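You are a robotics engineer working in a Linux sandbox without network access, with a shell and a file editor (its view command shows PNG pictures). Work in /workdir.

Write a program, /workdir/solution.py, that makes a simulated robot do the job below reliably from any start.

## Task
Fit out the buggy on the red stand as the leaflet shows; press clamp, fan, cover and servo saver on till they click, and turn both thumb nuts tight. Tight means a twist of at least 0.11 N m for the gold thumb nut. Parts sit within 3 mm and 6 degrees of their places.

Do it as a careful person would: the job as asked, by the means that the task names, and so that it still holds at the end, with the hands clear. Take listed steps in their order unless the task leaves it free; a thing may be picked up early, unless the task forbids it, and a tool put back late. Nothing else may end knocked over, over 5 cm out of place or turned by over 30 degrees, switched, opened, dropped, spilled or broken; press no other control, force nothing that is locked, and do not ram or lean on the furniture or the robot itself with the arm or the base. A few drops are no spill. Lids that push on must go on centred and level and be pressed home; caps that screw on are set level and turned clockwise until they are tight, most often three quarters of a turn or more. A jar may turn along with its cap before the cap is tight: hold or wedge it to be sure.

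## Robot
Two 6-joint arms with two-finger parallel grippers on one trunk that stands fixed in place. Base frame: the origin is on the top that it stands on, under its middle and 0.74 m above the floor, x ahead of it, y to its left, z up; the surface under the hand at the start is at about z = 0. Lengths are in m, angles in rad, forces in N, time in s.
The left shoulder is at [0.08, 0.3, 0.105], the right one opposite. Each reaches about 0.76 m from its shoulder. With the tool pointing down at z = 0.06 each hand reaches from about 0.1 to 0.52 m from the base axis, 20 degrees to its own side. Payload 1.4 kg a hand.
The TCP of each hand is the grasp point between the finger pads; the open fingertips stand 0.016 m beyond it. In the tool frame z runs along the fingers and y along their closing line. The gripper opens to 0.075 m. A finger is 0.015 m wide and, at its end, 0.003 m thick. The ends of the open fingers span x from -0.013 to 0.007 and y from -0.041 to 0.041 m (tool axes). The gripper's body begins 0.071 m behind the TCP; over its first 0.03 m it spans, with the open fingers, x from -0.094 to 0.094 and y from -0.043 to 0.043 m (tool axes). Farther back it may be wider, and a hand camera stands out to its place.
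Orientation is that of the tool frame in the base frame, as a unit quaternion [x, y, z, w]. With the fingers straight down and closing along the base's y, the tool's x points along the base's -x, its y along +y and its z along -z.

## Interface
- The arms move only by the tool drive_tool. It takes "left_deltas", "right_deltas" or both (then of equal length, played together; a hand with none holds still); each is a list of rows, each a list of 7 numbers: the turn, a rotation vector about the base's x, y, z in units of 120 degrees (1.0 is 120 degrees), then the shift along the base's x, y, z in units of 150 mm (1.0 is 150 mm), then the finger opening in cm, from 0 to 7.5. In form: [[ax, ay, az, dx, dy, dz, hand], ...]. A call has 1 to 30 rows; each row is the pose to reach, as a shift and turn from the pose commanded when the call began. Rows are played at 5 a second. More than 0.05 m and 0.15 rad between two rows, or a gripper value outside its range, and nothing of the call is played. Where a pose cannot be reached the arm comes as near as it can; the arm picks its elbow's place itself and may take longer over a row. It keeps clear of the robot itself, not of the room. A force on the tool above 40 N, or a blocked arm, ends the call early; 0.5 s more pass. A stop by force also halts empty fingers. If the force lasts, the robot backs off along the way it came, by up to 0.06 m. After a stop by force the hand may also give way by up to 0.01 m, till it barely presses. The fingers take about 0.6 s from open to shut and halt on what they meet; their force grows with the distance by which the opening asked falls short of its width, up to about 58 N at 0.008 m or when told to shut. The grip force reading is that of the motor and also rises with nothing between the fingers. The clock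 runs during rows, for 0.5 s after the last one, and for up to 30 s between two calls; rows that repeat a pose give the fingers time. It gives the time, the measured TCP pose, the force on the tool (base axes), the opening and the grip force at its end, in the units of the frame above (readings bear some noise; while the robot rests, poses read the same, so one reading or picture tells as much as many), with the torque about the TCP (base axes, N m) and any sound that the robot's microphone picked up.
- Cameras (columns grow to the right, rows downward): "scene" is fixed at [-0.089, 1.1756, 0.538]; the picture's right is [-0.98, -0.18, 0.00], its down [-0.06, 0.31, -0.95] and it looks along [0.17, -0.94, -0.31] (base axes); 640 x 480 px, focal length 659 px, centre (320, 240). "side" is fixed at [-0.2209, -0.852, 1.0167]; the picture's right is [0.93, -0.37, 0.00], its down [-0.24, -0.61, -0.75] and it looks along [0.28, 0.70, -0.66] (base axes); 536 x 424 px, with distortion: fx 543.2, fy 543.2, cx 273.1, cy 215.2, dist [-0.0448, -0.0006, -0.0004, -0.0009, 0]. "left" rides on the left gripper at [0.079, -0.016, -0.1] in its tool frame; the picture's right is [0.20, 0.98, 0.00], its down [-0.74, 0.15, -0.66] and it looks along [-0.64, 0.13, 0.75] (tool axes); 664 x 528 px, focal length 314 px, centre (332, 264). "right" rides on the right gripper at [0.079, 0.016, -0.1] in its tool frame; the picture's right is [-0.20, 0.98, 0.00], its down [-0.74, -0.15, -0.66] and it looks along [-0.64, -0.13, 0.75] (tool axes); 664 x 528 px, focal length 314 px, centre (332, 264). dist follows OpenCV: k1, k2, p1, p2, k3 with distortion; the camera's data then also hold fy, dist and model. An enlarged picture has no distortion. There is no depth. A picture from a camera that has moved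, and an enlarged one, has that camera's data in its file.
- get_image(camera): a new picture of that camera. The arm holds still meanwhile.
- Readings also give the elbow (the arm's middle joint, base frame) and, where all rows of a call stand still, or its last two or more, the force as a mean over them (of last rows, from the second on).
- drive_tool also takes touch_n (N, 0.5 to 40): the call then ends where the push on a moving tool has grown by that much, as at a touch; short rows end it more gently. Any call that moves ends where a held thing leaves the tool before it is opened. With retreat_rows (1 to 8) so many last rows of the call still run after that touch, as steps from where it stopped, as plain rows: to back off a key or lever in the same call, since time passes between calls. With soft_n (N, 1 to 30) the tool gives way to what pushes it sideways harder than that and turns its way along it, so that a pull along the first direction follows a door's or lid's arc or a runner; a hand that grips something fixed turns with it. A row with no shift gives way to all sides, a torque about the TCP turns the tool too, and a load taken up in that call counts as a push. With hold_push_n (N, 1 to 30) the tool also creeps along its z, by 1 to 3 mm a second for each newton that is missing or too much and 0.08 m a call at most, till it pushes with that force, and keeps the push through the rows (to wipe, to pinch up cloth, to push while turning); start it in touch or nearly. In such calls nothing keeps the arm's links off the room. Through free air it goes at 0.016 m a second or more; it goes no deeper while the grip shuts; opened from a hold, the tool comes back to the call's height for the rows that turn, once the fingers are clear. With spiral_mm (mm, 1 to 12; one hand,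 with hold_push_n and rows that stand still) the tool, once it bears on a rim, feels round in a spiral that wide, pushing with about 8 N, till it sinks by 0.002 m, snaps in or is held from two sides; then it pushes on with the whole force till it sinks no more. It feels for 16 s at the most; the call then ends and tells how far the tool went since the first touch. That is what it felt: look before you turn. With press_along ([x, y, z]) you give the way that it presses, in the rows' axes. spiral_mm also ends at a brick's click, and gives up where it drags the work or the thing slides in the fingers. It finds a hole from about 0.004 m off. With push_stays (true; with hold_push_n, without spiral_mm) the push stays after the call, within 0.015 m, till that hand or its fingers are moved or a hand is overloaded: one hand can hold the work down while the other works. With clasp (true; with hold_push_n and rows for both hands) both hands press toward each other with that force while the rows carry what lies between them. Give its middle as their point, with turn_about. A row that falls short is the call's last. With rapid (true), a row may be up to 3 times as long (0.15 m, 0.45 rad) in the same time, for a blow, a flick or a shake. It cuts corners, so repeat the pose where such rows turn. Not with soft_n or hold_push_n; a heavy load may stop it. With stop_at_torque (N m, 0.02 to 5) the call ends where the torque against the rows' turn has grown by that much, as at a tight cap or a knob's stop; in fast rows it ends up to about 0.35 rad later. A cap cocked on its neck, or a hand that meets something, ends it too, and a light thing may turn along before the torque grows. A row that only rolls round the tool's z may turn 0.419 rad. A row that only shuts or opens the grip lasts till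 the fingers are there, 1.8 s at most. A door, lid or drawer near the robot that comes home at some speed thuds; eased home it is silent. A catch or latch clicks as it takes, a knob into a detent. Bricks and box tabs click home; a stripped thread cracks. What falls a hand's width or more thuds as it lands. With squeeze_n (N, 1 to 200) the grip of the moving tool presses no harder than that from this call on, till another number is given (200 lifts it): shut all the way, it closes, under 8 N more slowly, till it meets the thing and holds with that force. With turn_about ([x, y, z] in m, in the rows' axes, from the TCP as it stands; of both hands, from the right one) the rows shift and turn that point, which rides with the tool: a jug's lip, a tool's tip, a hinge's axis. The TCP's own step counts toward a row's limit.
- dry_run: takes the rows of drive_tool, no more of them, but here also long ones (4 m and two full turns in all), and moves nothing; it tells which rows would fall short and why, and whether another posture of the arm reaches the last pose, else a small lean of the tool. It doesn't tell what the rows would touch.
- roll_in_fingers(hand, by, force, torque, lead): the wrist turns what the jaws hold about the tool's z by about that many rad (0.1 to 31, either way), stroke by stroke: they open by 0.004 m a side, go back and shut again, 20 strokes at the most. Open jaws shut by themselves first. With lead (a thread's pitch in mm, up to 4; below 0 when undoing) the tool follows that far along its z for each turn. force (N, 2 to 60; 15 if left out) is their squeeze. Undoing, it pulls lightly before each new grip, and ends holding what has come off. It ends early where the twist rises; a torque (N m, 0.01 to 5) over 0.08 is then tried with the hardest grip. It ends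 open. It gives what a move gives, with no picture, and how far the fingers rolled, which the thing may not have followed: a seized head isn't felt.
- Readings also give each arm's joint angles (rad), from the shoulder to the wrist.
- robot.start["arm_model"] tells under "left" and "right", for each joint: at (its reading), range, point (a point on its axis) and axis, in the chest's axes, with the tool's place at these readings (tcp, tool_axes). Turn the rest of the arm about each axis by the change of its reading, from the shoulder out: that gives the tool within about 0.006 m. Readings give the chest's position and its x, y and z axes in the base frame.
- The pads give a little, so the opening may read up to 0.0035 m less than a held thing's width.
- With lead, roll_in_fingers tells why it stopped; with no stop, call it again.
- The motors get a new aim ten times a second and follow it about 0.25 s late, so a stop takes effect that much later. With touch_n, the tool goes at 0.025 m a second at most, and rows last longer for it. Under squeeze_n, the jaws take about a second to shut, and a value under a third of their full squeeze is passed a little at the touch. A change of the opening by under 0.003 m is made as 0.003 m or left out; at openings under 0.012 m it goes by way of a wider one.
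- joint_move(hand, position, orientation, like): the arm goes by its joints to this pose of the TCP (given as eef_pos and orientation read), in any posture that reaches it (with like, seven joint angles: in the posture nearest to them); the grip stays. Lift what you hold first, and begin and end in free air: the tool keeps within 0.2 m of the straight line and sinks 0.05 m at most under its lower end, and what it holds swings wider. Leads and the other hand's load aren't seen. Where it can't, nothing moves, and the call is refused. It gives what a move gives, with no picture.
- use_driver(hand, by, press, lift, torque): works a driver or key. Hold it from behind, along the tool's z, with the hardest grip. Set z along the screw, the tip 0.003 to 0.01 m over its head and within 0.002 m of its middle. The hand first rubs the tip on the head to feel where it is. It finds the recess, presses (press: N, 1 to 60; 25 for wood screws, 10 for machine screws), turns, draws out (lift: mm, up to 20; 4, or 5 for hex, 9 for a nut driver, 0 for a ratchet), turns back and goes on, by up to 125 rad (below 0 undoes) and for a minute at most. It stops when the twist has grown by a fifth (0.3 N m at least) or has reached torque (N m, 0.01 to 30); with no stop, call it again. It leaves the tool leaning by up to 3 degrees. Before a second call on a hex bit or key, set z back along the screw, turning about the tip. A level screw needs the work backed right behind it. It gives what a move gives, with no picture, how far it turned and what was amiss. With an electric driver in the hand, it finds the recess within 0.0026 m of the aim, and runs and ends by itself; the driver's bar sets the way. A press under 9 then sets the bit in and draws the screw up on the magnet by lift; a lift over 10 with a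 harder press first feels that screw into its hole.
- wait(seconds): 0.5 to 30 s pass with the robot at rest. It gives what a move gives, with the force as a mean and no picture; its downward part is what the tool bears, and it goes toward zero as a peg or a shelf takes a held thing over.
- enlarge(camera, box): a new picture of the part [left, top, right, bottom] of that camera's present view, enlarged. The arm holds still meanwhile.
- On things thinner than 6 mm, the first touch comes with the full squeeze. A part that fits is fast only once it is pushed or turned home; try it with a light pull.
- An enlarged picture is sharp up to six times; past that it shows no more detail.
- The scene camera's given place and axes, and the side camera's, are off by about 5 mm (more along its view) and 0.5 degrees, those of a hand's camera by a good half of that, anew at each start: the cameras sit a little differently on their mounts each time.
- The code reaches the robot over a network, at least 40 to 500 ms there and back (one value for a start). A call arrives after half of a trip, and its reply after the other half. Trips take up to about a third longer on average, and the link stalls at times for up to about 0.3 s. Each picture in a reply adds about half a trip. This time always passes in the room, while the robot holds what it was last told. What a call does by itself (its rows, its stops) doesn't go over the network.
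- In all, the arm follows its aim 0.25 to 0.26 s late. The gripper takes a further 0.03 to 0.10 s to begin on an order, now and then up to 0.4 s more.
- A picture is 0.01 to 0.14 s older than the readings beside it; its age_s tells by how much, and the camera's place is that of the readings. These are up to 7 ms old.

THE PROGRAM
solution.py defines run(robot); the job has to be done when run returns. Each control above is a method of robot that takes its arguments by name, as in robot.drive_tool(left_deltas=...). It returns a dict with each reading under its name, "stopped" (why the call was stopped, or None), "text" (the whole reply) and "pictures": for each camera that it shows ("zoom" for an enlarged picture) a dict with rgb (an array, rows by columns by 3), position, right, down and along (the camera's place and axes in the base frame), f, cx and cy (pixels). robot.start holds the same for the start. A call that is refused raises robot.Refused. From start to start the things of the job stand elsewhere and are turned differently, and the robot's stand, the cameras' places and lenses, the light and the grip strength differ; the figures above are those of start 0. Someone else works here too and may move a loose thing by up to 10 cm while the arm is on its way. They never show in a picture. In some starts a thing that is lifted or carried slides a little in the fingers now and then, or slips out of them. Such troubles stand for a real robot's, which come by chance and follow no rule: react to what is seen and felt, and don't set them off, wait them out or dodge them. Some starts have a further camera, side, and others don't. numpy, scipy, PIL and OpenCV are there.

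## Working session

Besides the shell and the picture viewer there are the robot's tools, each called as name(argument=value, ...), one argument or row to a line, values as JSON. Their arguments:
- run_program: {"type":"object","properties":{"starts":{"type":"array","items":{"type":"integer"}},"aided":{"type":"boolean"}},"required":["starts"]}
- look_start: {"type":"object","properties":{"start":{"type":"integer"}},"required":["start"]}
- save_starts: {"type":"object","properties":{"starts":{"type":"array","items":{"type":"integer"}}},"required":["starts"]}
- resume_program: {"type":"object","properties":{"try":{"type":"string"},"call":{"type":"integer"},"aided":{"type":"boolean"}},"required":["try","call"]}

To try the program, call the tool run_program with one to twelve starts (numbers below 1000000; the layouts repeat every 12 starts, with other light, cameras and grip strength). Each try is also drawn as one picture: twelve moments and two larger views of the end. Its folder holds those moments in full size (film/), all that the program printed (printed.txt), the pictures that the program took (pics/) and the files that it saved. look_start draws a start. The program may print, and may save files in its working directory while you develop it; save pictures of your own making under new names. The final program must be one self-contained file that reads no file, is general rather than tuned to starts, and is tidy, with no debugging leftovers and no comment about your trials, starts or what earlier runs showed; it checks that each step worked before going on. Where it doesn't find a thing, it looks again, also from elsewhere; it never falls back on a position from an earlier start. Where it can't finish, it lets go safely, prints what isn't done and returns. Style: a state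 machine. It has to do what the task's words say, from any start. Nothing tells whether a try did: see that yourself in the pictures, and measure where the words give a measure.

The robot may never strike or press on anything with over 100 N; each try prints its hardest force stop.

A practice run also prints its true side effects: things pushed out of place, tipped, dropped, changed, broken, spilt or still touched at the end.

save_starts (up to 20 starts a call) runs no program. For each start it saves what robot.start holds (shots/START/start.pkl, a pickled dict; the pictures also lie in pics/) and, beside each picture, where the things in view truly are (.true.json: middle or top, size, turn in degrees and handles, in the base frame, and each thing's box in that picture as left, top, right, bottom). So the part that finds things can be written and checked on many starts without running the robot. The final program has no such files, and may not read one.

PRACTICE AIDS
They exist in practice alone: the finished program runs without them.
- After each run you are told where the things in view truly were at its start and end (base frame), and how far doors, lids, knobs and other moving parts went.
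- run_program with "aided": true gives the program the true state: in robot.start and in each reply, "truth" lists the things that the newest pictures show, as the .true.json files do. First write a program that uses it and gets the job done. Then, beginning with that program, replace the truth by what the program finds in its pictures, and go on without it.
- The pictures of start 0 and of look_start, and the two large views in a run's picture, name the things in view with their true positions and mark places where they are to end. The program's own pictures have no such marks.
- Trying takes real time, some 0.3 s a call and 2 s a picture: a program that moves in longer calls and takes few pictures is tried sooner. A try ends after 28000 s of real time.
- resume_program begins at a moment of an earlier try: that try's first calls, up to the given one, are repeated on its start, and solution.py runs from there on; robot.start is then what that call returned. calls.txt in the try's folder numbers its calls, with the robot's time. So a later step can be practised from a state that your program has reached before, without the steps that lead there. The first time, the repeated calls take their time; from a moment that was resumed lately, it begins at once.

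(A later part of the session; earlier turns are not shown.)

```bash
cd /workdir && cat src/s5_planning.py src/s6_arm.py
```

```text
from s3_models import *  # DEV
from s4_vision import *  # DEV

# ----------------------------------------------------------------------------------------------------------------------
# Room for the arms
# ----------------------------------------------------------------------------------------------------------------------
def distance_to(things, points, reach=FIELD_REACH):
    """Distance of points from the nearest of some (shape, pose) pairs, up to reach."""
    flat_points = points.reshape(-1, 3)
    distance = np.full(len(flat_points), reach)
    low, high = flat_points.min(0) - reach, flat_points.max(0) + reach
    for shape, where in things:
        middle, half = apply(where, shape.middle), np.abs(where[:3, :3]) @ (shape.high - shape.low) / 2
        if (middle + half < low).any() or (middle - half > high).any():
            continue
        near = np.nonzero(np.abs(flat_points[:, 1] - middle[1]) < half[1] + reach)[0]
        near = near[(np.abs(flat_points[near] - middle) < half + reach).all(1)]
        if len(near):
            distance[near] = np.minimum(distance[near], shape.distance(apply(inv(where), flat_points[near])))
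    return distance.reshape(points.shape[:-1])


def placed(frames, spheres):
    """Spheres given in a frame, for each of a stack of such frames."""
    centres = apply(frames, spheres[:, :3])
    return np.concatenate([centres, np.broadcast_to(spheres[:, 3:], centres.shape[:-1] + (1,))], -1)


def sphere_gap(a, b):
    """The least gap between two sets of spheres, for each of a stack."""
    squares = ((a[..., :3] ** 2).sum(-1)[..., :, None] + (b[..., :3] ** 2).sum(-1)[..., None, :]
               - 2 * a[..., :3] @ np.swapaxes(b[..., :3], -1, -2))
    return (np.sqrt(np.maximum(squares, 0)) - a[..., :, None, 3] - b[..., None, :, 3]).min((-1, -2))


def finger_cloud(gap):
    one = FINGER_POINTS + Y * gap / 2
    return np.vstack([one, one * (1, -1, 1)])


def finger_spheres(gap):
    rows = [((0, 2, 12), (0, 6, -14), 9), ((-14, 4, -2), (-24, 6, -14), 9), ((-4, 10, -28), (-34, 10, -28), 15),
            ((-6, 14, -54), (-80, 14, -60), 20)]
    one = np.vstack([beads(*row) for row in rows]) + (0, gap / 2, 0, 0)
    return np.vstack([one, one * (1, -1, 1, 1)])


def arm_spheres(hand, frames, gap):
    """Spheres round the links, the palm and the fingers."""
    links = [placed(frames[k], spheres) for k, spheres in LINK_SPHERES]
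    return links + [placed(frames[6], palm_spheres(hand)), placed(frames[6], finger_spheres(gap))]


class Space:
    """Tells how much room an arm has in given postures, with its fingers and what they hold."""

    def __init__(self, arm, things, other, gap, load=None):
        self.arm, self.things, self.other, self.gap = arm, things, other, gap
        self.load = None if load is None else np.c_[load, np.zeros(len(load))]

    def room(self, spheres):
        distance = distance_to(self.things, spheres[..., :3])
        distance[distance > 0.99 * FIELD_REACH] = 1
        return (np.minimum(distance, spheres[..., 2]) - spheres[..., 3]).min(-1)

    def body(self, q):
        """Room round the arm up to the palm; the links are known less well and count as thicker."""
        frames = self.arm.frames(q)
        upper, fore, wrist, neck, palm, fingers = arm_spheres(self.arm.hand, frames, self.gap)
        ahead = ((frames[4] - frames[0])[..., :3, 3] * frames[0][..., :3, 0]).sum(-1)
        links, outer = np.concatenate([fore, wrist, neck], -2), np.concatenate([palm, fingers], -2)
        column = np.array([[*apply(self.arm.base, arm_base(self.arm.hand) - Z * drop), 0.048] for drop in (0, 0.035)])
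        own = np.concatenate([upper, np.broadcast_to(column, upper.shape[:-2] + column.shape)], -2)
        gaps = [self.room(palm), self.room(links) - 0.006, self.room(upper[..., 2:, :]) - 0.006,
                sphere_gap(np.concatenate([neck, outer], -2), own) - 0.004, sphere_gap(outer, fore) - 0.004,
                sphere_gap(np.concatenate([upper, links, outer], -2), self.other) - 0.02, ahead - 0.03]
        return np.min(gaps, 0)

    def fingers(self, tools, gap=None, things=None):
        """Room round the fingers themselves, the table left aside."""
        cloud = finger_cloud(self.gap if gap is None else gap)
        return distance_to(self.things if things is None else things, apply(tools, cloud), 0.02).min(-1)

    def all(self, q):
        """Room for travelling."""
        tools = self.arm.tool(q)
        room = np.minimum(self.body(q), self.room(placed(tools, finger_spheres(self.gap))) + 0.003)
        if self.load is not None:
            load = placed(tools, self.load)
            links = np.concatenate(arm_spheres(self.arm.hand, self.arm.frames(q), 0)[:2], -2)
            room = np.min([room, self.room(load), sphere_gap(load, self.other) - 0.01, sphere_gap(load, links)], 0)
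        return room

    def clear_way(self, a, b, ends, margin):
        """Whether the straight way between two postures is free; near the ends of the trip less room will do."""
        q = np.linspace(a, b, int(joint_span(b - a) / 0.012) + 2)
        need = np.min([np.minimum(margin, room - 0.001 + 0.2 * joint_span(q - end)) for end, room in ends], 0)
        return all((self.all(q[k::4]) >= need[k::4]).all() for k in (2, 0, 1, 3) if len(q) > k)

    def route(self, start, goal, margin=0.022):
        """Postures that lead from start to goal, found by growing a tree from each; None if there is no way."""
        ends = list(zip((start, goal), self.all(np.array([start, goal]))))
        if self.clear_way(start, goal, ends, margin):
            return [start, goal]
        random = np.random.default_rng(0)
        trees = [[[start]], [[goal]]]
        for count in range(900):
            grown, other = trees[count % 2], trees[1 - count % 2]
            centre = (start, goal)[count % 2] if count % 3 else start + random.random() * (goal - start)
            aim = centre + (0, -0.25, -0.1, 0, 0, 0) + random.normal(size=6) * random.uniform(0.05, 0.3 + count / 600)
            aim = np.clip(aim, LOWER + 0.02, UPPER - 0.02)
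            branch = min(grown, key=lambda path: joint_span(path[-1] - aim))
            if self.all(aim[None])[0] < margin or not self.clear_way(branch[-1], aim, ends, margin):
                continue
            grown.append(branch + [aim])
            for path in sorted(other, key=lambda path: joint_span(path[-1] - aim))[:2]:
                if self.clear_way(aim, path[-1], ends, margin):
                    way = grown[-1] + path[::-1]
                    return self.shortened(way[::-1] if count % 2 else way, ends, margin)
        return None

    def shortened(self, way, ends, margin):
        short = [way[0]]
        while len(way) > 1:
            k = next(k for k in range(len(way) - 1, 0, -1) if k == 1 or self.clear_way(way[0], way[k], ends, margin))
            way = way[k:]
            short.append(way[0])
        return short


def joint_span(change):
    """About how far the hand travels for a change of the joints."""
    return norm(change * (0.45, 0.45, 0.35, 0.27, 0.18, 0.12))
from s5_planning import *  # DEV

# ----------------------------------------------------------------------------------------------------------------------
# An arm: its true kinematics, learnt from pictures of the buggy, its motion and its camera
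# ----------------------------------------------------------------------------------------------------------------------
OPEN = 0.075
LINK_WEIGHTS = ((1, 12.2, (0, 0, 0.132)), (2, 8.3, (-0.054, 0, 0.122)), (3, 4.5, (0, 0, 0.055)), (4, 3.4, (0, 0, 0)),
                (5, 5.4, (0.005, 0, 0.07)))
JOINT_LAG = np.array([0.004, 0.014, 0.007, 0.007, 0.010, 0.005])
JOINT_STIFFNESS = np.array([80, 80, 80, 10, 10, 10])
JOINT_LEVERS = np.array([0.35, 0.35, 0.3, 0.25, 0.18, 0.06])
JOINT_PLAY = np.array([0.002, 0.002, 0.002, 0.003, 0.003, 0.004])
ERROR_SPREAD = np.r_[0.025, 0.025, 0.01, 0.006, 0.008, 0.02,        # the arm's foot: shift and turn
                     0.001, 0.012, 0.012, 0.06, 0.06, 0.06,         # the joints' zeros
                     0.001, 0.002, 0.003, 0.008, 0.008, 0.005,      # the joints' give, rad per N m
                     0.0015, 0.0015, 0.0015, 0.005, 0.005, 0.001]   # the hand on the wrist: shift and turn


class Trouble(Exception):
    """A step did not go as it should."""


class Link:
    """The connection to the robot, with its latest readings."""

    def __init__(self, robot):
        self.robot, self.state, self.clicks = robot, robot.start, 0

    def call(self, name, **arguments):
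        try:
            reply = getattr(self.robot, name)(**arguments)
        except self.robot.Refused as refusal:
            raise Trouble(f'{name} was refused: {refusal}') from None
        self.clicks += any(sound in str(reply.get('heard')) for sound in ('click', 'snap'))
        if 'left_eef_pos' in reply:
            self.state = reply
        return reply


def camera_of(picture):
    return pose(squared_up(np.array([picture[k] for k in ('right', 'down', 'along')]).T), picture['position'])


def gravity_torques(frames):
    moment, weight, torques = 0, 0, []
    for k, mass, centre in reversed(LINK_WEIGHTS):
        moment, weight = moment + mass * apply(frames[k], centre), weight + mass
        lever, axis = moment - weight * frames[k][..., :3, 3], frames[k][..., :3, JOINT_AXES[k]]
        torques.append(lever[..., 0] * axis[..., 1] - lever[..., 1] * axis[..., 0])
    return np.stack([0 * torques[0]] + torques[::-1], -1)


class Sight:
    """Pictures taken from one posture, and where the camera then stood."""

    def __init__(self, arm, views, q):
        self.arm, self.views, self.q, self.gap = arm, views, q, arm.gap
        self.camera = arm.tool(q) @ arm.mount
        self.located = False

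    @property
    def tool(self):
        return self.camera @ inv(self.arm.mount)

    @property
    def hand(self):
        return hand_shape(round(self.gap / MM)), inv(self.arm.mount)

    def seen(self, things):
        """(shape, pose) pairs as the camera has them, and the hand."""
        return [(shape, inv(self.camera) @ where) for shape, where in things] + [self.hand]


class Arm:
    def __init__(self, link, hand):
        self.link, self.hand = link, hand
        self.origin, self.errors = np.eye(4), np.zeros(len(ERROR_SPREAD))
        self.covariance, self.fixes = np.diag(ERROR_SPREAD ** 2), []
        self.mount, self.gain = camera_mount(hand), np.ones(3)
        self.stated_mount = inv(forward(hand, self.q)) @ camera_of(link.state['pictures'][hand])
        self.commanded, self.grip, self.load, self.held = self.q, OPEN, None, None
        self.sag, self.push = np.zeros(6), np.zeros(6)

    def reading(self, name):
        return np.array(self.link.state[f'{self.hand}_{name}'], float)

    @property
    def q(self):
        """The joint readings, refined by the finer reading of the tool's place."""
        a, s = self.reading('joint angles'), -SIDE[self.hand]
        q = np.array([s * a[0], a[1], a[3], a[4], s * (a[5] - np.pi / 2), s * a[6]])
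        slopes = jacobian(self.hand, q)[:3]
        miss = self.reading('eef_pos') - forward(self.hand, q)[:3, 3]
        return q + slopes.T @ np.linalg.solve(slopes @ slopes.T + 0.02 * np.eye(3), miss)

    @property
    def gap(self):
        return float(self.reading('opening'))

    @property
    def base(self):
        return self.origin @ nudge(self.errors[:6])

    # Kinematics

    def bend(self, q, errors):
        """How far the true joint angles lie from their readings."""
        return errors[6:12] + errors[12:18] * gravity_torques(link_frames(self.hand, q + errors[6:12]))

    def frames(self, q, errors=None):
        errors = self.errors if errors is None else errors
        base = self.origin @ nudge(errors[:6])
        frames = [base @ frame for frame in link_frames(self.hand, q + self.bend(q, errors))]
        return frames[:-1] + [frames[-1] @ nudge(errors[18:])]

    def tool(self, q=None):
        return self.frames(self.q if q is None else q)[-1]

    def solve(self, tools):
        """The joint readings at which the tool truly has these poses, and their distance from the limits."""
        true, margin = inverse(self.hand, inv(self.base) @ tools @ inv(nudge(self.errors[18:])))
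        q = true - self.errors[6:12]
        for _ in range(2):
            q = true - self.bend(q, self.errors)
        return q, np.minimum(margin, np.minimum(q - LOWER, UPPER - q).min(-1))

    def misses(self, q, buggy, errors):
        """By what step the buggy, seen at these poses in the camera, lies off the world's origin."""
        return step_of(self.frames(q, errors)[-1] @ self.mount @ buggy)

    def slopes(self, q, buggy):
        here = self.misses(q, buggy, self.errors)
        steps = np.eye(len(self.errors)) * 1e-5
        return here, np.stack([(self.misses(q, buggy, self.errors + step) - here) / 1e-5 for step in steps], -1)

    @staticmethod
    def scatter(slopes):
        """The covariance that the play in the joints leaves."""
        play = slopes[..., 6:12] * JOINT_PLAY
        return play @ np.swapaxes(play, -1, -2) + np.diag(np.square([0.0003] * 3 + [0.001] * 3))

    def doubt(self, sight):
        """The covariance of the world's pose in a sight."""
        slopes = self.slopes(sight.q, inv(sight.camera))[1]
        return slopes @ self.covariance @ slopes.T + self.scatter(slopes)

    def learn(self, q, fit):
        """Adds one sighting of the buggy and fits the arm's errors to all of them."""
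        self.fixes.append((q, fit.where, fit.information))
        postures, seen, information = map(np.array, zip(*self.fixes))
        for _ in range(3):
            miss, slopes = self.slopes(postures, seen)
            weight = np.linalg.solve(np.eye(6) + information @ self.scatter(slopes), information)
            if len(self.fixes) > 4:
                weight /= 1 + np.einsum('ni,nij,nj->n', miss, weight, miss)[:, None, None] / 40
            weighted = np.swapaxes(slopes, 1, 2) @ weight
            self.covariance = np.linalg.inv((weighted @ slopes).sum(0) + np.diag(ERROR_SPREAD ** -2.0))
            self.errors -= self.covariance @ (np.einsum('nij,nj->i', weighted, miss) + self.errors / ERROR_SPREAD ** 2)

    # Motion

    def rows(self, commands, grip=None):
        """Plays joint commands, one to a row."""
        self.grip = self.grip if grip is None else grip
        commands = np.clip(commands, LOWER, UPPER)
        for first in range(0, len(commands), 30):
            start, tools = forward(self.hand, self.commanded), forward(self.hand, commands[first:first + 30])
            turns = turn_of(tools[:, :3, :3] @ start[:3, :3].T) / (120 * DEG)
            shifts = (tools[:, :3, 3] - start[:3, 3]) / 0.15
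            rows = np.c_[turns, shifts, np.full(len(tools), np.clip(self.grip, 0, OPEN) * 100)]
            reply = self.link.call('drive_tool', **{f'{self.hand}_deltas': rows.tolist()})
            self.commanded = commands[first + len(tools) - 1]
            if reply['stopped']:
                self.relax()
                raise Trouble(f'the {self.hand} arm stopped: {reply["stopped"]}')

    def relax(self):
        """Commands the posture that the arm is in, which takes all force off it."""
        self.commanded, self.push = self.q, np.zeros(6)
        tool = forward(self.hand, self.commanded)
        self.link.call('joint_move', hand=self.hand, position=tool[:3, 3].tolist(),
                       orientation=Rotation.from_matrix(tool[:3, :3]).as_quat().tolist(),
                       like=self.reading('joint angles').tolist())

    def play(self, commands, grip=None):
        """Plays commands with as many rows between them as a row's limits ask for."""
        rows = [self.commanded]
        for q in np.clip(commands, LOWER, UPPER):
            for count in itertools.count(1):
                way = np.linspace(rows[-1], q, count + 1)
                tools = forward(self.hand, way)
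                distance, angle = apart(tools[:-1], tools[1:])
                if distance.max() < 0.045 and angle.max() < 0.14:
                    break
            rows += list(way[1:])
        self.rows(rows[1:], grip)

    def follow(self, way, grip=None, push=0):
        """Moves through postures, leading each joint by as much as its friction makes it trail."""
        lead, commands = np.clip(self.commanded - self.q - self.offset(self.q) - self.push, -JOINT_LAG, JOINT_LAG), []
        for a, b in zip([self.q, *way], way):
            lead = np.clip(lead + 4 * (b - a), -JOINT_LAG, JOINT_LAG)
            commands.append(b + 0.9 * lead + self.offset(b))
        pushes, self.push = np.linspace(self.push, push + np.zeros(6), len(way) + 1)[1:], push + np.zeros(6)
        self.play(commands + pushes, grip)

    def glide(self, tools, step=0.012, grip=None, force=None, point=None):
        """Moves the tool on straight lines through some poses, by `step` a row, and builds up a force at a point."""
        way = []
        for a, b in zip([self.tool(), *tools], tools):
            distance, angle = apart(a, b)
            way += list(between(a, b, np.linspace(0, 1, int(max(distance, 0.15 * angle) / step) + 2)[1:]))
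        way = self.solve(np.array(way))[0]
        self.follow(way, grip, 0 if force is None else self.bearing(way[-1], force, point))

    def settle(self, tool, tolerance, tries=3):
        """Works the joints through their friction till the tool has a pose; its height may be twice as far off."""
        goal = self.solve(tool)[0]
        for _ in range(tries):
            q, here = self.q, self.tool()
            if norm((here - tool)[:3, 3] * (1, 1, 0.5)) < tolerance and apart(here, tool)[1] < 15 * tolerance:
                return
            sign, off = np.sign(goal - q), np.abs(goal - q) * JOINT_LEVERS > 0.0003
            first = np.where(off, q + self.offset(q) + 0.6 * sign * JOINT_LAG, self.commanded)
            last = np.where(off, goal + self.offset(q) + 0.85 * sign * JOINT_LAG, self.commanded)
            self.play(np.linspace(first, last, 3))
            moved = (self.q - q) * sign > 0.001
            self.sag = self.sag + off * np.where(moved, 0.4 * (goal - self.q), 0.0015 * sign)

    def bearing(self, q, force, point=None):
        """How far the joints' commands have to lie beyond a posture for the tool to bear on a point with a force."""
        lever = np.zeros(3) if point is None else point - self.tool(q)[:3, 3]
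        return np.r_[force, np.cross(lever, force)] @ jacobian(self.hand, q + self.errors[6:12]) / JOINT_STIFFNESS

    def offset(self, q):
        """What is added to a command to bear the load, and for the sag that has been found in this posture."""
        return self.sag + (self.bearing(q, Z * self.load.kind.weight) if self.load else 0)

    def set_grip(self, gap):
        self.rows([self.commanded] * 2, gap)

    # Pictures

    def picture(self, box=None):
        if box is None:
            return self.link.call('get_image', camera=self.hand)['pictures'][self.hand]
        return self.link.call('enlarge', camera=self.hand, box=[float(v) for v in box])['pictures']['zoom']

    def look(self, boxes=(None,)):
        pictures = [self.picture(box) for box in boxes]
        q = inverse(self.hand, camera_of(pictures[0]) @ inv(self.stated_mount))[0]
        return Sight(self, [View(picture, self.gain) for picture in pictures], q)


LENS = np.array([332, 264, 313.8])


def box_round(points, least=2.0, most=5.0):
    """The box of a hand camera's picture that shows points given in the camera's frame, enlarged within bounds."""
    pixels = points[:, :2] / np.maximum(points[:, 2:], 0.02) * LENS[2] + LENS[:2]
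    low, high = pixels.min(0), pixels.max(0)
    half = LENS[:2] / np.clip((2 * LENS[:2] / (high - low + 1)).min(), least, most)
    middle = np.clip((low + high) / 2, half, 2 * LENS[:2] - half)
    return [*(middle - half), *(middle + half)]


def cameras_facing(target, distances, elevations, azimuths, pixel=(332, 115)):
    """Camera poses, in every spin, that show the target at a given pixel."""
    distance, elevation, azimuth, spin = [
        a.ravel() for a in np.meshgrid(distances, elevations, azimuths, np.arange(24) * 15 * DEG)]
    ray = unit(np.r_[pixel - LENS[:2], LENS[2]])
    to_axis = turn(unit(np.cross(ray, Z)) * np.arccos(ray[2]))
    aim = rot(2, azimuth) @ rot(1, -np.pi / 2 - elevation)
    return pose(aim @ rot(2, spin) @ to_axis, target - distance[:, None] * aim[:, :, 2])
```

```bash
cd /workdir && cat src/s7_grasps.py
```

```text
from s6_arm import *  # DEV

# ----------------------------------------------------------------------------------------------------------------------
# What is known of the bench, and the choice of grasps
# ----------------------------------------------------------------------------------------------------------------------
TIP = np.array([0.0005, 0, FINGERTIP])
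PARKED = {hand: np.array([0.9 * SIDE[hand], -0.3, 1.2, 1.3, 0, 0]) for hand in HANDS}


class Part:
    def __init__(self, kind, where):
        self.kind, self.where, self.seat = kind, where, None

    @property
    def thing(self):
        return self.kind.shape, self.where

    @property
    def middle(self):
        return apply(self.where, self.kind.shape.middle)


class Bench:
    """The arms and all things round them, in the buggy's frame."""

    def __init__(self, arms):
        self.arms, self.parts, self.clutter = arms, [], []

    def things(self, without=None):
        fixed = [(BUGGY, np.eye(4)), (FURNITURE, np.eye(4)), (MAST, self.arms['left'].base)]
        fixed += [(ARM_FOOT, arm.base @ pose(p=arm_base(hand) * (1, 1, 0))) for hand, arm in self.arms.items()]
        return fixed + self.clutter + [part.thing for part in self.parts if part is not without]

    def other(self, arm):
        return next(other for other in self.arms.values() if other is not arm)

    def space(self, arm, gap=0.0):
        other = self.other(arm)
        spheres = np.vstack(arm_spheres(other.hand, other.frames(other.q), OPEN))
        load = apply(arm.held, skin(arm.load.kind)) if arm.load else None
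        return Space(arm, self.things(arm.load), spheres, max(gap, arm.gap), load)

    def park(self, arm):
        if joint_span(arm.q - PARKED[arm.hand]) > 0.04:
            self.move(arm, PARKED[arm.hand])

    def travel(self, arm, q, gap=None):
        """Moves an arm to a posture, once the other one is out of the way."""
        self.park(self.other(arm))
        self.move(arm, q, gap)

    def move(self, arm, q, gap=None):
        way = self.space(arm, gap or 0.0).route(arm.q, q)
        if way is None:
            raise Trouble(f'the {arm.hand} arm has no free way')
        arm.sag = np.zeros(6)
        arm.follow([posture for corner in way[1:-1] for posture in (corner, corner)] + [q], gap)
        if joint_span(arm.q - q) > 0.012:
            note('off after travel', (arm.q - q) * 1000)  # DEV
            arm.relax()
            arm.follow([q])

    def planned_space(self, arm, without):
        """The room that an arm will have once the other one is parked."""
        other = self.other(arm)
        spheres = np.vstack(arm_spheres(other.hand, other.frames(PARKED[other.hand]), OPEN))
        return Space(arm, self.things(without), spheres, OPEN)


@functools.cache
def skin(kind):
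    """Points all over a part."""
    points = np.vstack([kind.shape.surface(6 * MM)[0], kind.shape.corners])
    return points[np.unique(np.rint(points / (4 * MM)), axis=0, return_index=True)[1]]


@functools.cache
def grasps(kind):
    """All ways to hold a kind of part, its symmetry aside: the tool's poses in its frame, the widths and the costs."""
    most = 138 if len(kind.rests) > 1 else 48
    tilts = np.arange(-most, most + 1, 6) * DEG
    found = []
    for axis, width, places in kind.grips:
        for (rank, place), spin in itertools.product(enumerate(places), (0, np.pi) if kind.turns == 1 else (0,)):
            r = rot(2, np.pi / 2 * (1 - axis) + spin) @ DOWN @ rot(1, tilts)
            cost = 0.25 * (rank > 0) + (norm(place[:2]) / 0.02) ** 2
            found += [(tool, width, cost) for tool in pose(r, place - r @ TIP)]
    if kind is MOTOR:
        rolls = [pose(p=0.018 * Z) @ pose(rot(0, angle * DEG)) @ pose(p=-0.018 * Z) for angle in (-32, -16, 16, 32)]
        found += [(roll @ tool, width, cost + 0.5) for roll in rolls for tool, width, cost in found[::2]]
    return tuple(map(np.array, zip(*found)))


def shortage(room, enough):
    """A cost that begins where the room is less than enough and grows as it runs out."""
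    return np.where(room > 0, 6 * np.maximum(1 - room / enough, 0) ** 2, np.inf)


def lean_costs(tools):
    lean = np.arccos(np.clip(-tools[..., 2, 2], -1, 1))
    return np.where(lean < 75 * DEG, (lean / 0.5) ** 2, np.inf)


def table_costs(hand, tools):
    """The cost of the hand's lean and of its nearness to the table."""
    palm = palm_spheres(hand)
    heights = [tools[..., 2, :3] @ points.T + tools[..., 2, 3:] for points in (palm[:, :3], finger_cloud(0.03)[::2])]
    return (lean_costs(tools) + shortage((heights[0] - palm[:, 3]).min(-1) - 0.002, 0.012)
            + shortage(heights[1].min(-1) - 0.0003, 0.002))


def hold_costs(space, tools, widths, seated=False):
    """How hard it is to have the hand in these poses, and by how much each finger can then open."""
    shape = tools.shape[:-2]
    tools, widths = tools.reshape(-1, 4, 4), np.broadcast_to(widths, shape).ravel()
    q, margin = space.arm.solve(tools)
    costs = shortage(margin - 0.02, 0.12) + lean_costs(tools) * (3 if seated else 1)
    plays, enough = np.zeros(len(tools)), 0.002 if seated else 0.005
    for width in np.unique(widths):
        use = np.nonzero(np.isfinite(costs) & (widths == width))[0]
        if len(use):
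            space.gap = min(OPEN, width + 0.012)
            costs[use] += shortage(space.body(q[use]) - 0.002, 0.012)
            costs[use] += shortage(apply(tools[use], finger_cloud(width))[..., 2].min(-1) - 0.0003, 0.002)
            use = use[np.isfinite(costs[use])]
        if len(use):
            shut, narrow, wide = [space.fingers(tools[use], width + 2 * play) for play in (0, 0.003, 0.007)]
            options = [shortage(np.minimum(shut, narrow) - 0.0005, enough) + 0.7,
                       shortage(np.min([shut, narrow, wide], 0) - 0.0005, enough)]
            costs[use] += np.min(options, 0)
            plays[use] = np.where(options[0] < options[1], 0.003, 0.007)
    return costs.reshape(shape), plays.reshape(shape)


def along(offsets, spacing=0.004):
    """Points on the way from the origin through some others."""
    ends = [np.zeros(3), *offsets]
    return np.vstack([np.linspace(a, b, int(norm(b - a) / spacing) + 2)[1:] for a, b in zip(ends, ends[1:])])


def ways_out(tool, loaded):
    """Ways on which the hand may leave a pose, as offsets from it, the plainest first."""
    back = -tool[:3, 2]
    level = unit(np.cross(tool[:3, 1], Z))
    level = level if level @ back >= 0 else -level
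    for height in (0.045, 0.03, 0.07):
        yield [Z * height]
        if back[2] < 0.99:
            yield [back * height]
    for length in (0.02, 0.04, 0.06, 0.09, 0.13):
        for angle in (0, 25, -25, 50, -50, 75, -75, 110, -110, 180) if loaded else (0, 180):
            slide = rot(2, angle * DEG) @ level * length + Z * 0.003
            yield [Z * 0.003, slide, slide + Z * 0.035]


def way_out(space, tool, gap, load=None, part=None):
    """The best way between a pose and free air, and its cost. The open fingers have to pass the part."""
    space.gap, space.load = gap, None if load is None else np.c_[load, np.zeros(len(load))]
    best = np.inf, None
    for rank, offsets in enumerate(ways_out(tool, load is not None)):
        if 0.04 * rank >= best[0]:
            break
        tools = pose(tool[:3, :3], tool[:3, 3] + along(offsets))
        q, margin = space.arm.solve(tools)
        if margin.min() < 0.02:
            continue
        cost = 0.04 * rank + shortage(space.all(q[-1:])[0] - 0.006, 0.012)
        rooms = (lambda: space.fingers(tools[1:]).min(),
                 lambda: space.body(q).min() / 2,
                 lambda: distance_to(space.things, apply(tools[1:], load), 0.02).min() + 0.001 if part is None
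                 else space.fingers(tools, things=[part]).min() + 0.003)
        for room in rooms:
            if cost < best[0]:
                cost += shortage(room(), 0.005)
        if cost < best[0]:
            best = cost, offsets
    space.load = None
    return best


class Hold:
    """A grasp of a part at one place, with the opening of the fingers and the ways of the open and the loaded hand."""

    def __init__(self, space, kind, index, where, seated=False):
        self.arm, self.index, self.where = space.arm, index, where
        self.grasp, self.width, cost = [values[index] for values in grasps(kind)]
        self.tool = shifted(where @ self.grasp, Z * (kind.drop + 0.0015) * seated)
        room_cost, play = hold_costs(space, self.tool, self.width, seated)
        self.gap, self.cost = min(OPEN, self.width + 2 * play), (cost + room_cost) * (1.5 if seated else 1)
        if np.isfinite(self.cost):
            cost, self.open_way = way_out(space, self.tool, self.gap, part=(kind.shape, where))
            self.cost += cost
        if np.isfinite(self.cost):
            lift = Z * (kind.entry + 0.003) * seated
            cost, way = way_out(space, shifted(self.tool, lift), self.width, apply(inv(self.grasp), skin(kind)))
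            self.cost, self.loaded_way = self.cost + cost, way and [lift + offset for offset in way]


def rough_costs(space, kind, places, seated=False):
    """The cost of each grasp (columns) at each place (rows), the ways in and out aside."""
    tools, widths, costs = grasps(kind)
    room_costs = hold_costs(space, shifted(places[:, None] @ tools, Z * (kind.drop + 0.0015) * seated), widths, seated)[0]
    return (room_costs + costs) * (1.5 if seated else 1)


def cheapest(rough, exact, tries=8):
    """Works out the choices with the least rough costs till none can be better; `exact` gives a cost and a result."""
    best = np.inf, None
    for count, index in enumerate(np.argsort(rough)[:4 * tries]):
        if rough[index] >= best[0] - 0.3 or count >= tries and best[1] is not None:
            break
        best = min(best, exact(index), key=lambda choice: choice[0])
    return best


class Options:
    """An arm's grasps of a part at one place, rated roughly; they are worked out in full on demand."""

    def __init__(self, space, kind, where, seated=False):
        self.space, self.kind, self.seated, self.holds = space, kind, seated, {}
        self.places = where @ kind.alike
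        self.table = rough_costs(space, kind, self.places, seated)
        self.costs = self.table.min(0)

    def work_out(self, index, row):
        return Hold(self.space, self.kind, index, self.places[row], self.seated)

    def hold(self, index):
        """The cost of a grasp, and the grasp."""
        def exact(row):
            hold = self.work_out(index, row)
            return hold.cost, hold

        if index not in self.holds:
            self.holds[index] = cheapest(self.table[:, index], exact, 1)
        return self.holds[index]


# ----------------------------------------------------------------------------------------------------------------------
# Moves: straight to the goal, or by way of a free place on the table for another grasp or the other arm
# ----------------------------------------------------------------------------------------------------------------------
STAGING_COST, WORST_HOLD = 2.0, 6.0


def openness_costs(bench, points, without):
    """How hard it is to get at things that lie at these points of the table."""
    room = distance_to(bench.things(without), points[:, None] * (1, 1, 0) + Z * [[0.012], [0.045], [0.09]]).min(1)
    room = np.minimum(room, np.minimum(points[:, :2] - TABLE[0], TABLE[1] - points[:, :2]).min(1))
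    reach = np.array([norm((points - apply(arm.base, arm_base(hand)))[:, :2]) for hand, arm in bench.arms.items()])
    far = (np.maximum(np.maximum(0.22 - reach, reach - 0.44), 0) / 0.05) ** 2
    return shortage(room - 0.012, 0.06) + far.min(0)


def free_places(bench, part):
    """Poses on the open table in which a part may be put down, and their costs."""
    x, y = np.meshgrid(np.arange(-0.27, 0.22, 0.025), np.arange(-0.33, 0.3, 0.025))
    points = np.c_[x.ravel(), y.ravel(), 0 * x.ravel()]
    costs = openness_costs(bench, points, part) + norm(points - part.middle)
    chosen = []
    for k in np.argsort(costs)[:np.count_nonzero(costs < 3)]:
        if all(norm(points[k] - points[j]) > 0.04 for j in chosen):
            chosen.append(k)
    yaws = np.arange(18) * 20 * DEG
    places = flat(points[chosen, :1], points[chosen, 1:2], 0, yaws)[:, :, None] @ part.kind.rests
    costs = np.broadcast_to(costs[chosen, None, None], places.shape[:3]).ravel()
    places = places.reshape(-1, 4, 4)
    room = distance_to(bench.things(part), apply(places, skin(part.kind)[::9])).min(-1)
    return places, costs + shortage(room - 0.01, 0.02)


def reach_costs(arm, tools):
    """A quick guess at how awkward tool poses are."""
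    local = inv(arm.base) @ tools
    margin = inverse(arm.hand, local)[1]
    near = norm((local[..., :3, 3] - arm_base(arm.hand))[..., :2]) - 0.12
    return shortage(margin - 0.03, 0.15) + shortage(near, 0.1) + table_costs(arm.hand, tools)


def resting(kind, where):
    """The pose on the table that lies nearest to a given one."""
    rest = kind.rests[np.argmax(kind.rests[:, 2, :3] @ where[2, :3])]
    turned = flat(0, 0, 0, yaw_of(where @ inv(rest))) @ rest
    return shifted(turned, (apply(where, kind.shape.middle) - apply(turned, kind.shape.middle)) * (1, 1, 0))


def release_poses(kind, places, grasp):
    """A part that is turned over is let go on an edge, where it rights itself, so that the hand need not lean so far."""
    if len(kind.rests) == 1:
        return places
    tools = places @ grasp
    lean = np.arctan2(-tools[..., 2, 0], -tools[..., 2, 2])
    tipped = tools @ pose(rot(1, np.sign(lean) * np.clip(np.abs(lean) - 25 * DEG, 0, 18 * DEG))) @ inv(grasp)
    return shifted(tipped, -Z * apply(tipped, kind.shape.corners)[..., 2].min(-1, keepdims=True))


def best_holds(options, count=4):
    """Some of the cheapest grasps that also serve on the open table, for each way that the part can lie there."""
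    tools, found = grasps(options.kind)[0], {}
    for rest in options.kind.rests:
        costs = options.costs + table_costs(options.space.arm.hand, release_poses(options.kind, rest, tools) @ tools)
        usable = (index for index in np.argsort(costs)[:4 * count] if np.isfinite(costs[index]) and options.hold(index)[1])
        found.update({index: options.hold(index)[1] for index in itertools.islice(usable, count)})
    return list(found.values())


def turnovers(kind):
    """The slanting grasps with which a part can be turned over, rated with the moves that are then still to come."""
    if len(kind.rests) == 1:
        return []
    return [types.SimpleNamespace(grasp=tool, width=width, cost=10) for tool, width, cost in zip(*grasps(kind))
            if cost < 0.1 and abs(tool[1, 1]) > 0.9 and np.cos(52 * DEG) < -tool[2, 2] < np.cos(38 * DEG)]


def staged_move(bench, part, picks, goals):
    """The best move to a free place, rated with the move that can follow it."""
    kind = part.kind
    firsts = [(pick.space, hold) for pick in picks for hold in best_holds(pick)]
    lasts = [(goal.space, hold) for goal in goals for hold in best_holds(goal) + turnovers(kind)]
    if not firsts or not lasts:
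        return np.inf, None
    places, place_costs = free_places(bench, part)
    releases = [release_poses(kind, places, hold.grasp)[:, None] for _, hold in firsts]
    variants = [places[:, None] @ kind.alike[::max(1, kind.turns // 4)]] * len(lasts)
    visits = list(zip(firsts + lasts, releases + variants))

    def rated(costs, among):
        drops, lifts = costs[:len(firsts)], costs[len(firsts):]
        return drops, place_costs[among] + lifts.min(0) + STAGING_COST

    drops, after = rated(np.array([hold.cost + reach_costs(space.arm, poses @ hold.grasp).min(1)
                                   for (space, hold), poses in visits]), slice(None))
    rough = drops.min(0) + after
    short = np.argsort(rough)[:min(150, np.isfinite(rough).sum())]
    drops, after = rated(np.array([hold.cost + hold_costs(space, poses[short] @ hold.grasp, hold.width)[0].min(1)
                                   for (space, hold), poses in visits]), short)

    def exact(k):
        row = drops[:, k].argmin()
        space, first = firsts[row]
        drop = Hold(space, kind, first.index, releases[row][short[k], 0])
        return first.cost + drop.cost + after[k], (first, drop)

    return cheapest(drops.min(0) + after, exact, 4)


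def direct_move(pick, goal):
    def exact(index):
        (pick_cost, first), (goal_cost, last) = pick.hold(index), goal.hold(index)
        return pick_cost + goal_cost, (first, last)

    return cheapest(pick.costs + goal.costs, exact)


def next_move(bench, part, picks, goals):
    """The holds for taking a part up and for putting it down, and whether that is at a goal; None if there are none."""
    cost, move = min([direct_move(*pair) for pair in zip(picks, goals)], key=lambda choice: choice[0])
    if cost > min(p.costs.min() for p in picks) + min(g.costs.min() for g in goals) + STAGING_COST:
        staged_cost, staged = staged_move(bench, part, picks, goals)
        if staged_cost < cost:
            return *staged, False
    return move and (*move, True)


# ----------------------------------------------------------------------------------------------------------------------
# Raking: a part that the fingers cannot get at is pushed into the open with the edge or the end of the strap
# ----------------------------------------------------------------------------------------------------------------------
RAKE_HEIGHT = 0.003


def strokes(bench, part, strap):
    """Poses of the strap at the start of a push, its shifts, and the costs."""
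    obstacles = [thing for thing in bench.things(part) if thing[0] is not STRAP.shape]
    points, rake = apply(part.where, skin(part.kind)), skin(STRAP)[::3]
    low, middle, found = points[points[:, 2] < points[:, 2].min() + 0.012], part.middle * (1, 1, 0), []
    ways = [(yaw, at, cost) for yaw, side in ((0, 1), (np.pi, -1)) for end in (1,)
            for at, cost in (((0.01 * side, 0.049), 0), ((0.01 * side, 0.064), 0.4), ((0.01 * side, 0.077), 1.5))]
    ways.append((-np.pi / 2, (0, 0.089), 1.0))
    for heading in np.arange(24) * 15 * DEG:
        way = rot(2, heading) @ X
        behind = middle + way * (((low - middle) @ way).min() - 0.006)
        rolls = 4 * (way @ part.where[:3, 1]) ** 2 if part.kind is MOTOR else 0
        for length in (0.035, 0.06, 0.09):
            moved = way * (length - 0.006)
            path = points[::3] + np.linspace(0, 1, 6)[1:, None, None] * moved
            cost = rolls + 1.5 * openness_costs(bench, (middle + moved)[None], part)[0] + 3 * length
            if cost > 12 or distance_to(obstacles, path, 0.02).min() < 0.0005:
                continue
            for yaw, at, way_cost in ways:
                start = flat(*behind[:2], RAKE_HEIGHT, heading + yaw) @ flat(-at[0], -at[1])
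                swept = apply(start, rake) + np.linspace(0, length, 6)[:, None, None] * way
                overlap = 1 if part.kind is NUT else part.kind.shape.radius / 0.025
                found.append((start, way * length,
                              cost + way_cost * overlap + shortage(distance_to(obstacles, swept, 0.02).min() - 0.002, 0.008)))
    return sorted((stroke for stroke in found if np.isfinite(stroke[2])), key=lambda stroke: stroke[2])


class Sweep:
    """A grasp of the strap for one stroke, with the loaded hand's ways to its start and from its end."""

    def __init__(self, space, index, where, shift, cost, pushed):
        self.arm, self.index, self.where, self.shift = space.arm, index, where, shift
        self.grasp, self.width = grasps(STRAP)[0][index], grasps(STRAP)[1][index]
        self.tool, load, things = where @ self.grasp, apply(inv(self.grasp), skin(STRAP)), space.things
        self.back = shift - unit(shift) * 0.01
        space.things = things + [pushed.thing]
        in_cost, self.loaded_way = way_out(space, self.tool, self.width, load)
        space.things = things + [(pushed.kind.shape, shifted(pushed.where, shift - unit(shift) * 0.006))]
        out_cost, self.way_back = way_out(space, shifted(self.tool, self.back), self.width, load)
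        space.things = things
        self.cost = cost + in_cost + out_cost


class Sweeps(Options):
    """An arm's grasps of the strap for pushing a part."""

    def __init__(self, space, pushed, choices):
        space.things = [thing for thing in space.things if thing[1] is not pushed.where]
        self.space, self.kind, self.pushed, self.holds = space, STRAP, pushed, {}
        self.choices = [(start @ variant, shift, cost) for start, shift, cost in choices for variant in STRAP.alike]
        starts, shifts, costs = map(np.array, zip(*self.choices))
        tools, widths, grasp_costs = grasps(STRAP)
        self.table = costs[:, None] + 0.3 * grasp_costs + np.where(np.arange(len(tools)) % 17 % 2, np.inf, 0)
        worst = np.zeros_like(self.table)
        for share in (0, 1, 0.5, 0.25, 0.75):
            row, column = np.nonzero(np.isfinite(self.table + worst))
            if len(row):
                poses = shifted(starts[row], share * shifts[row]) @ tools[column]
                worst[row, column] = np.maximum(worst[row, column], hold_costs(space, poses, widths[column])[0])
        self.table += worst
        self.costs = self.table.min(0)

    def work_out(self, index, row):
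        return Sweep(self.space, index, *self.choices[row][:2], self.table[row, index], self.pushed)
```

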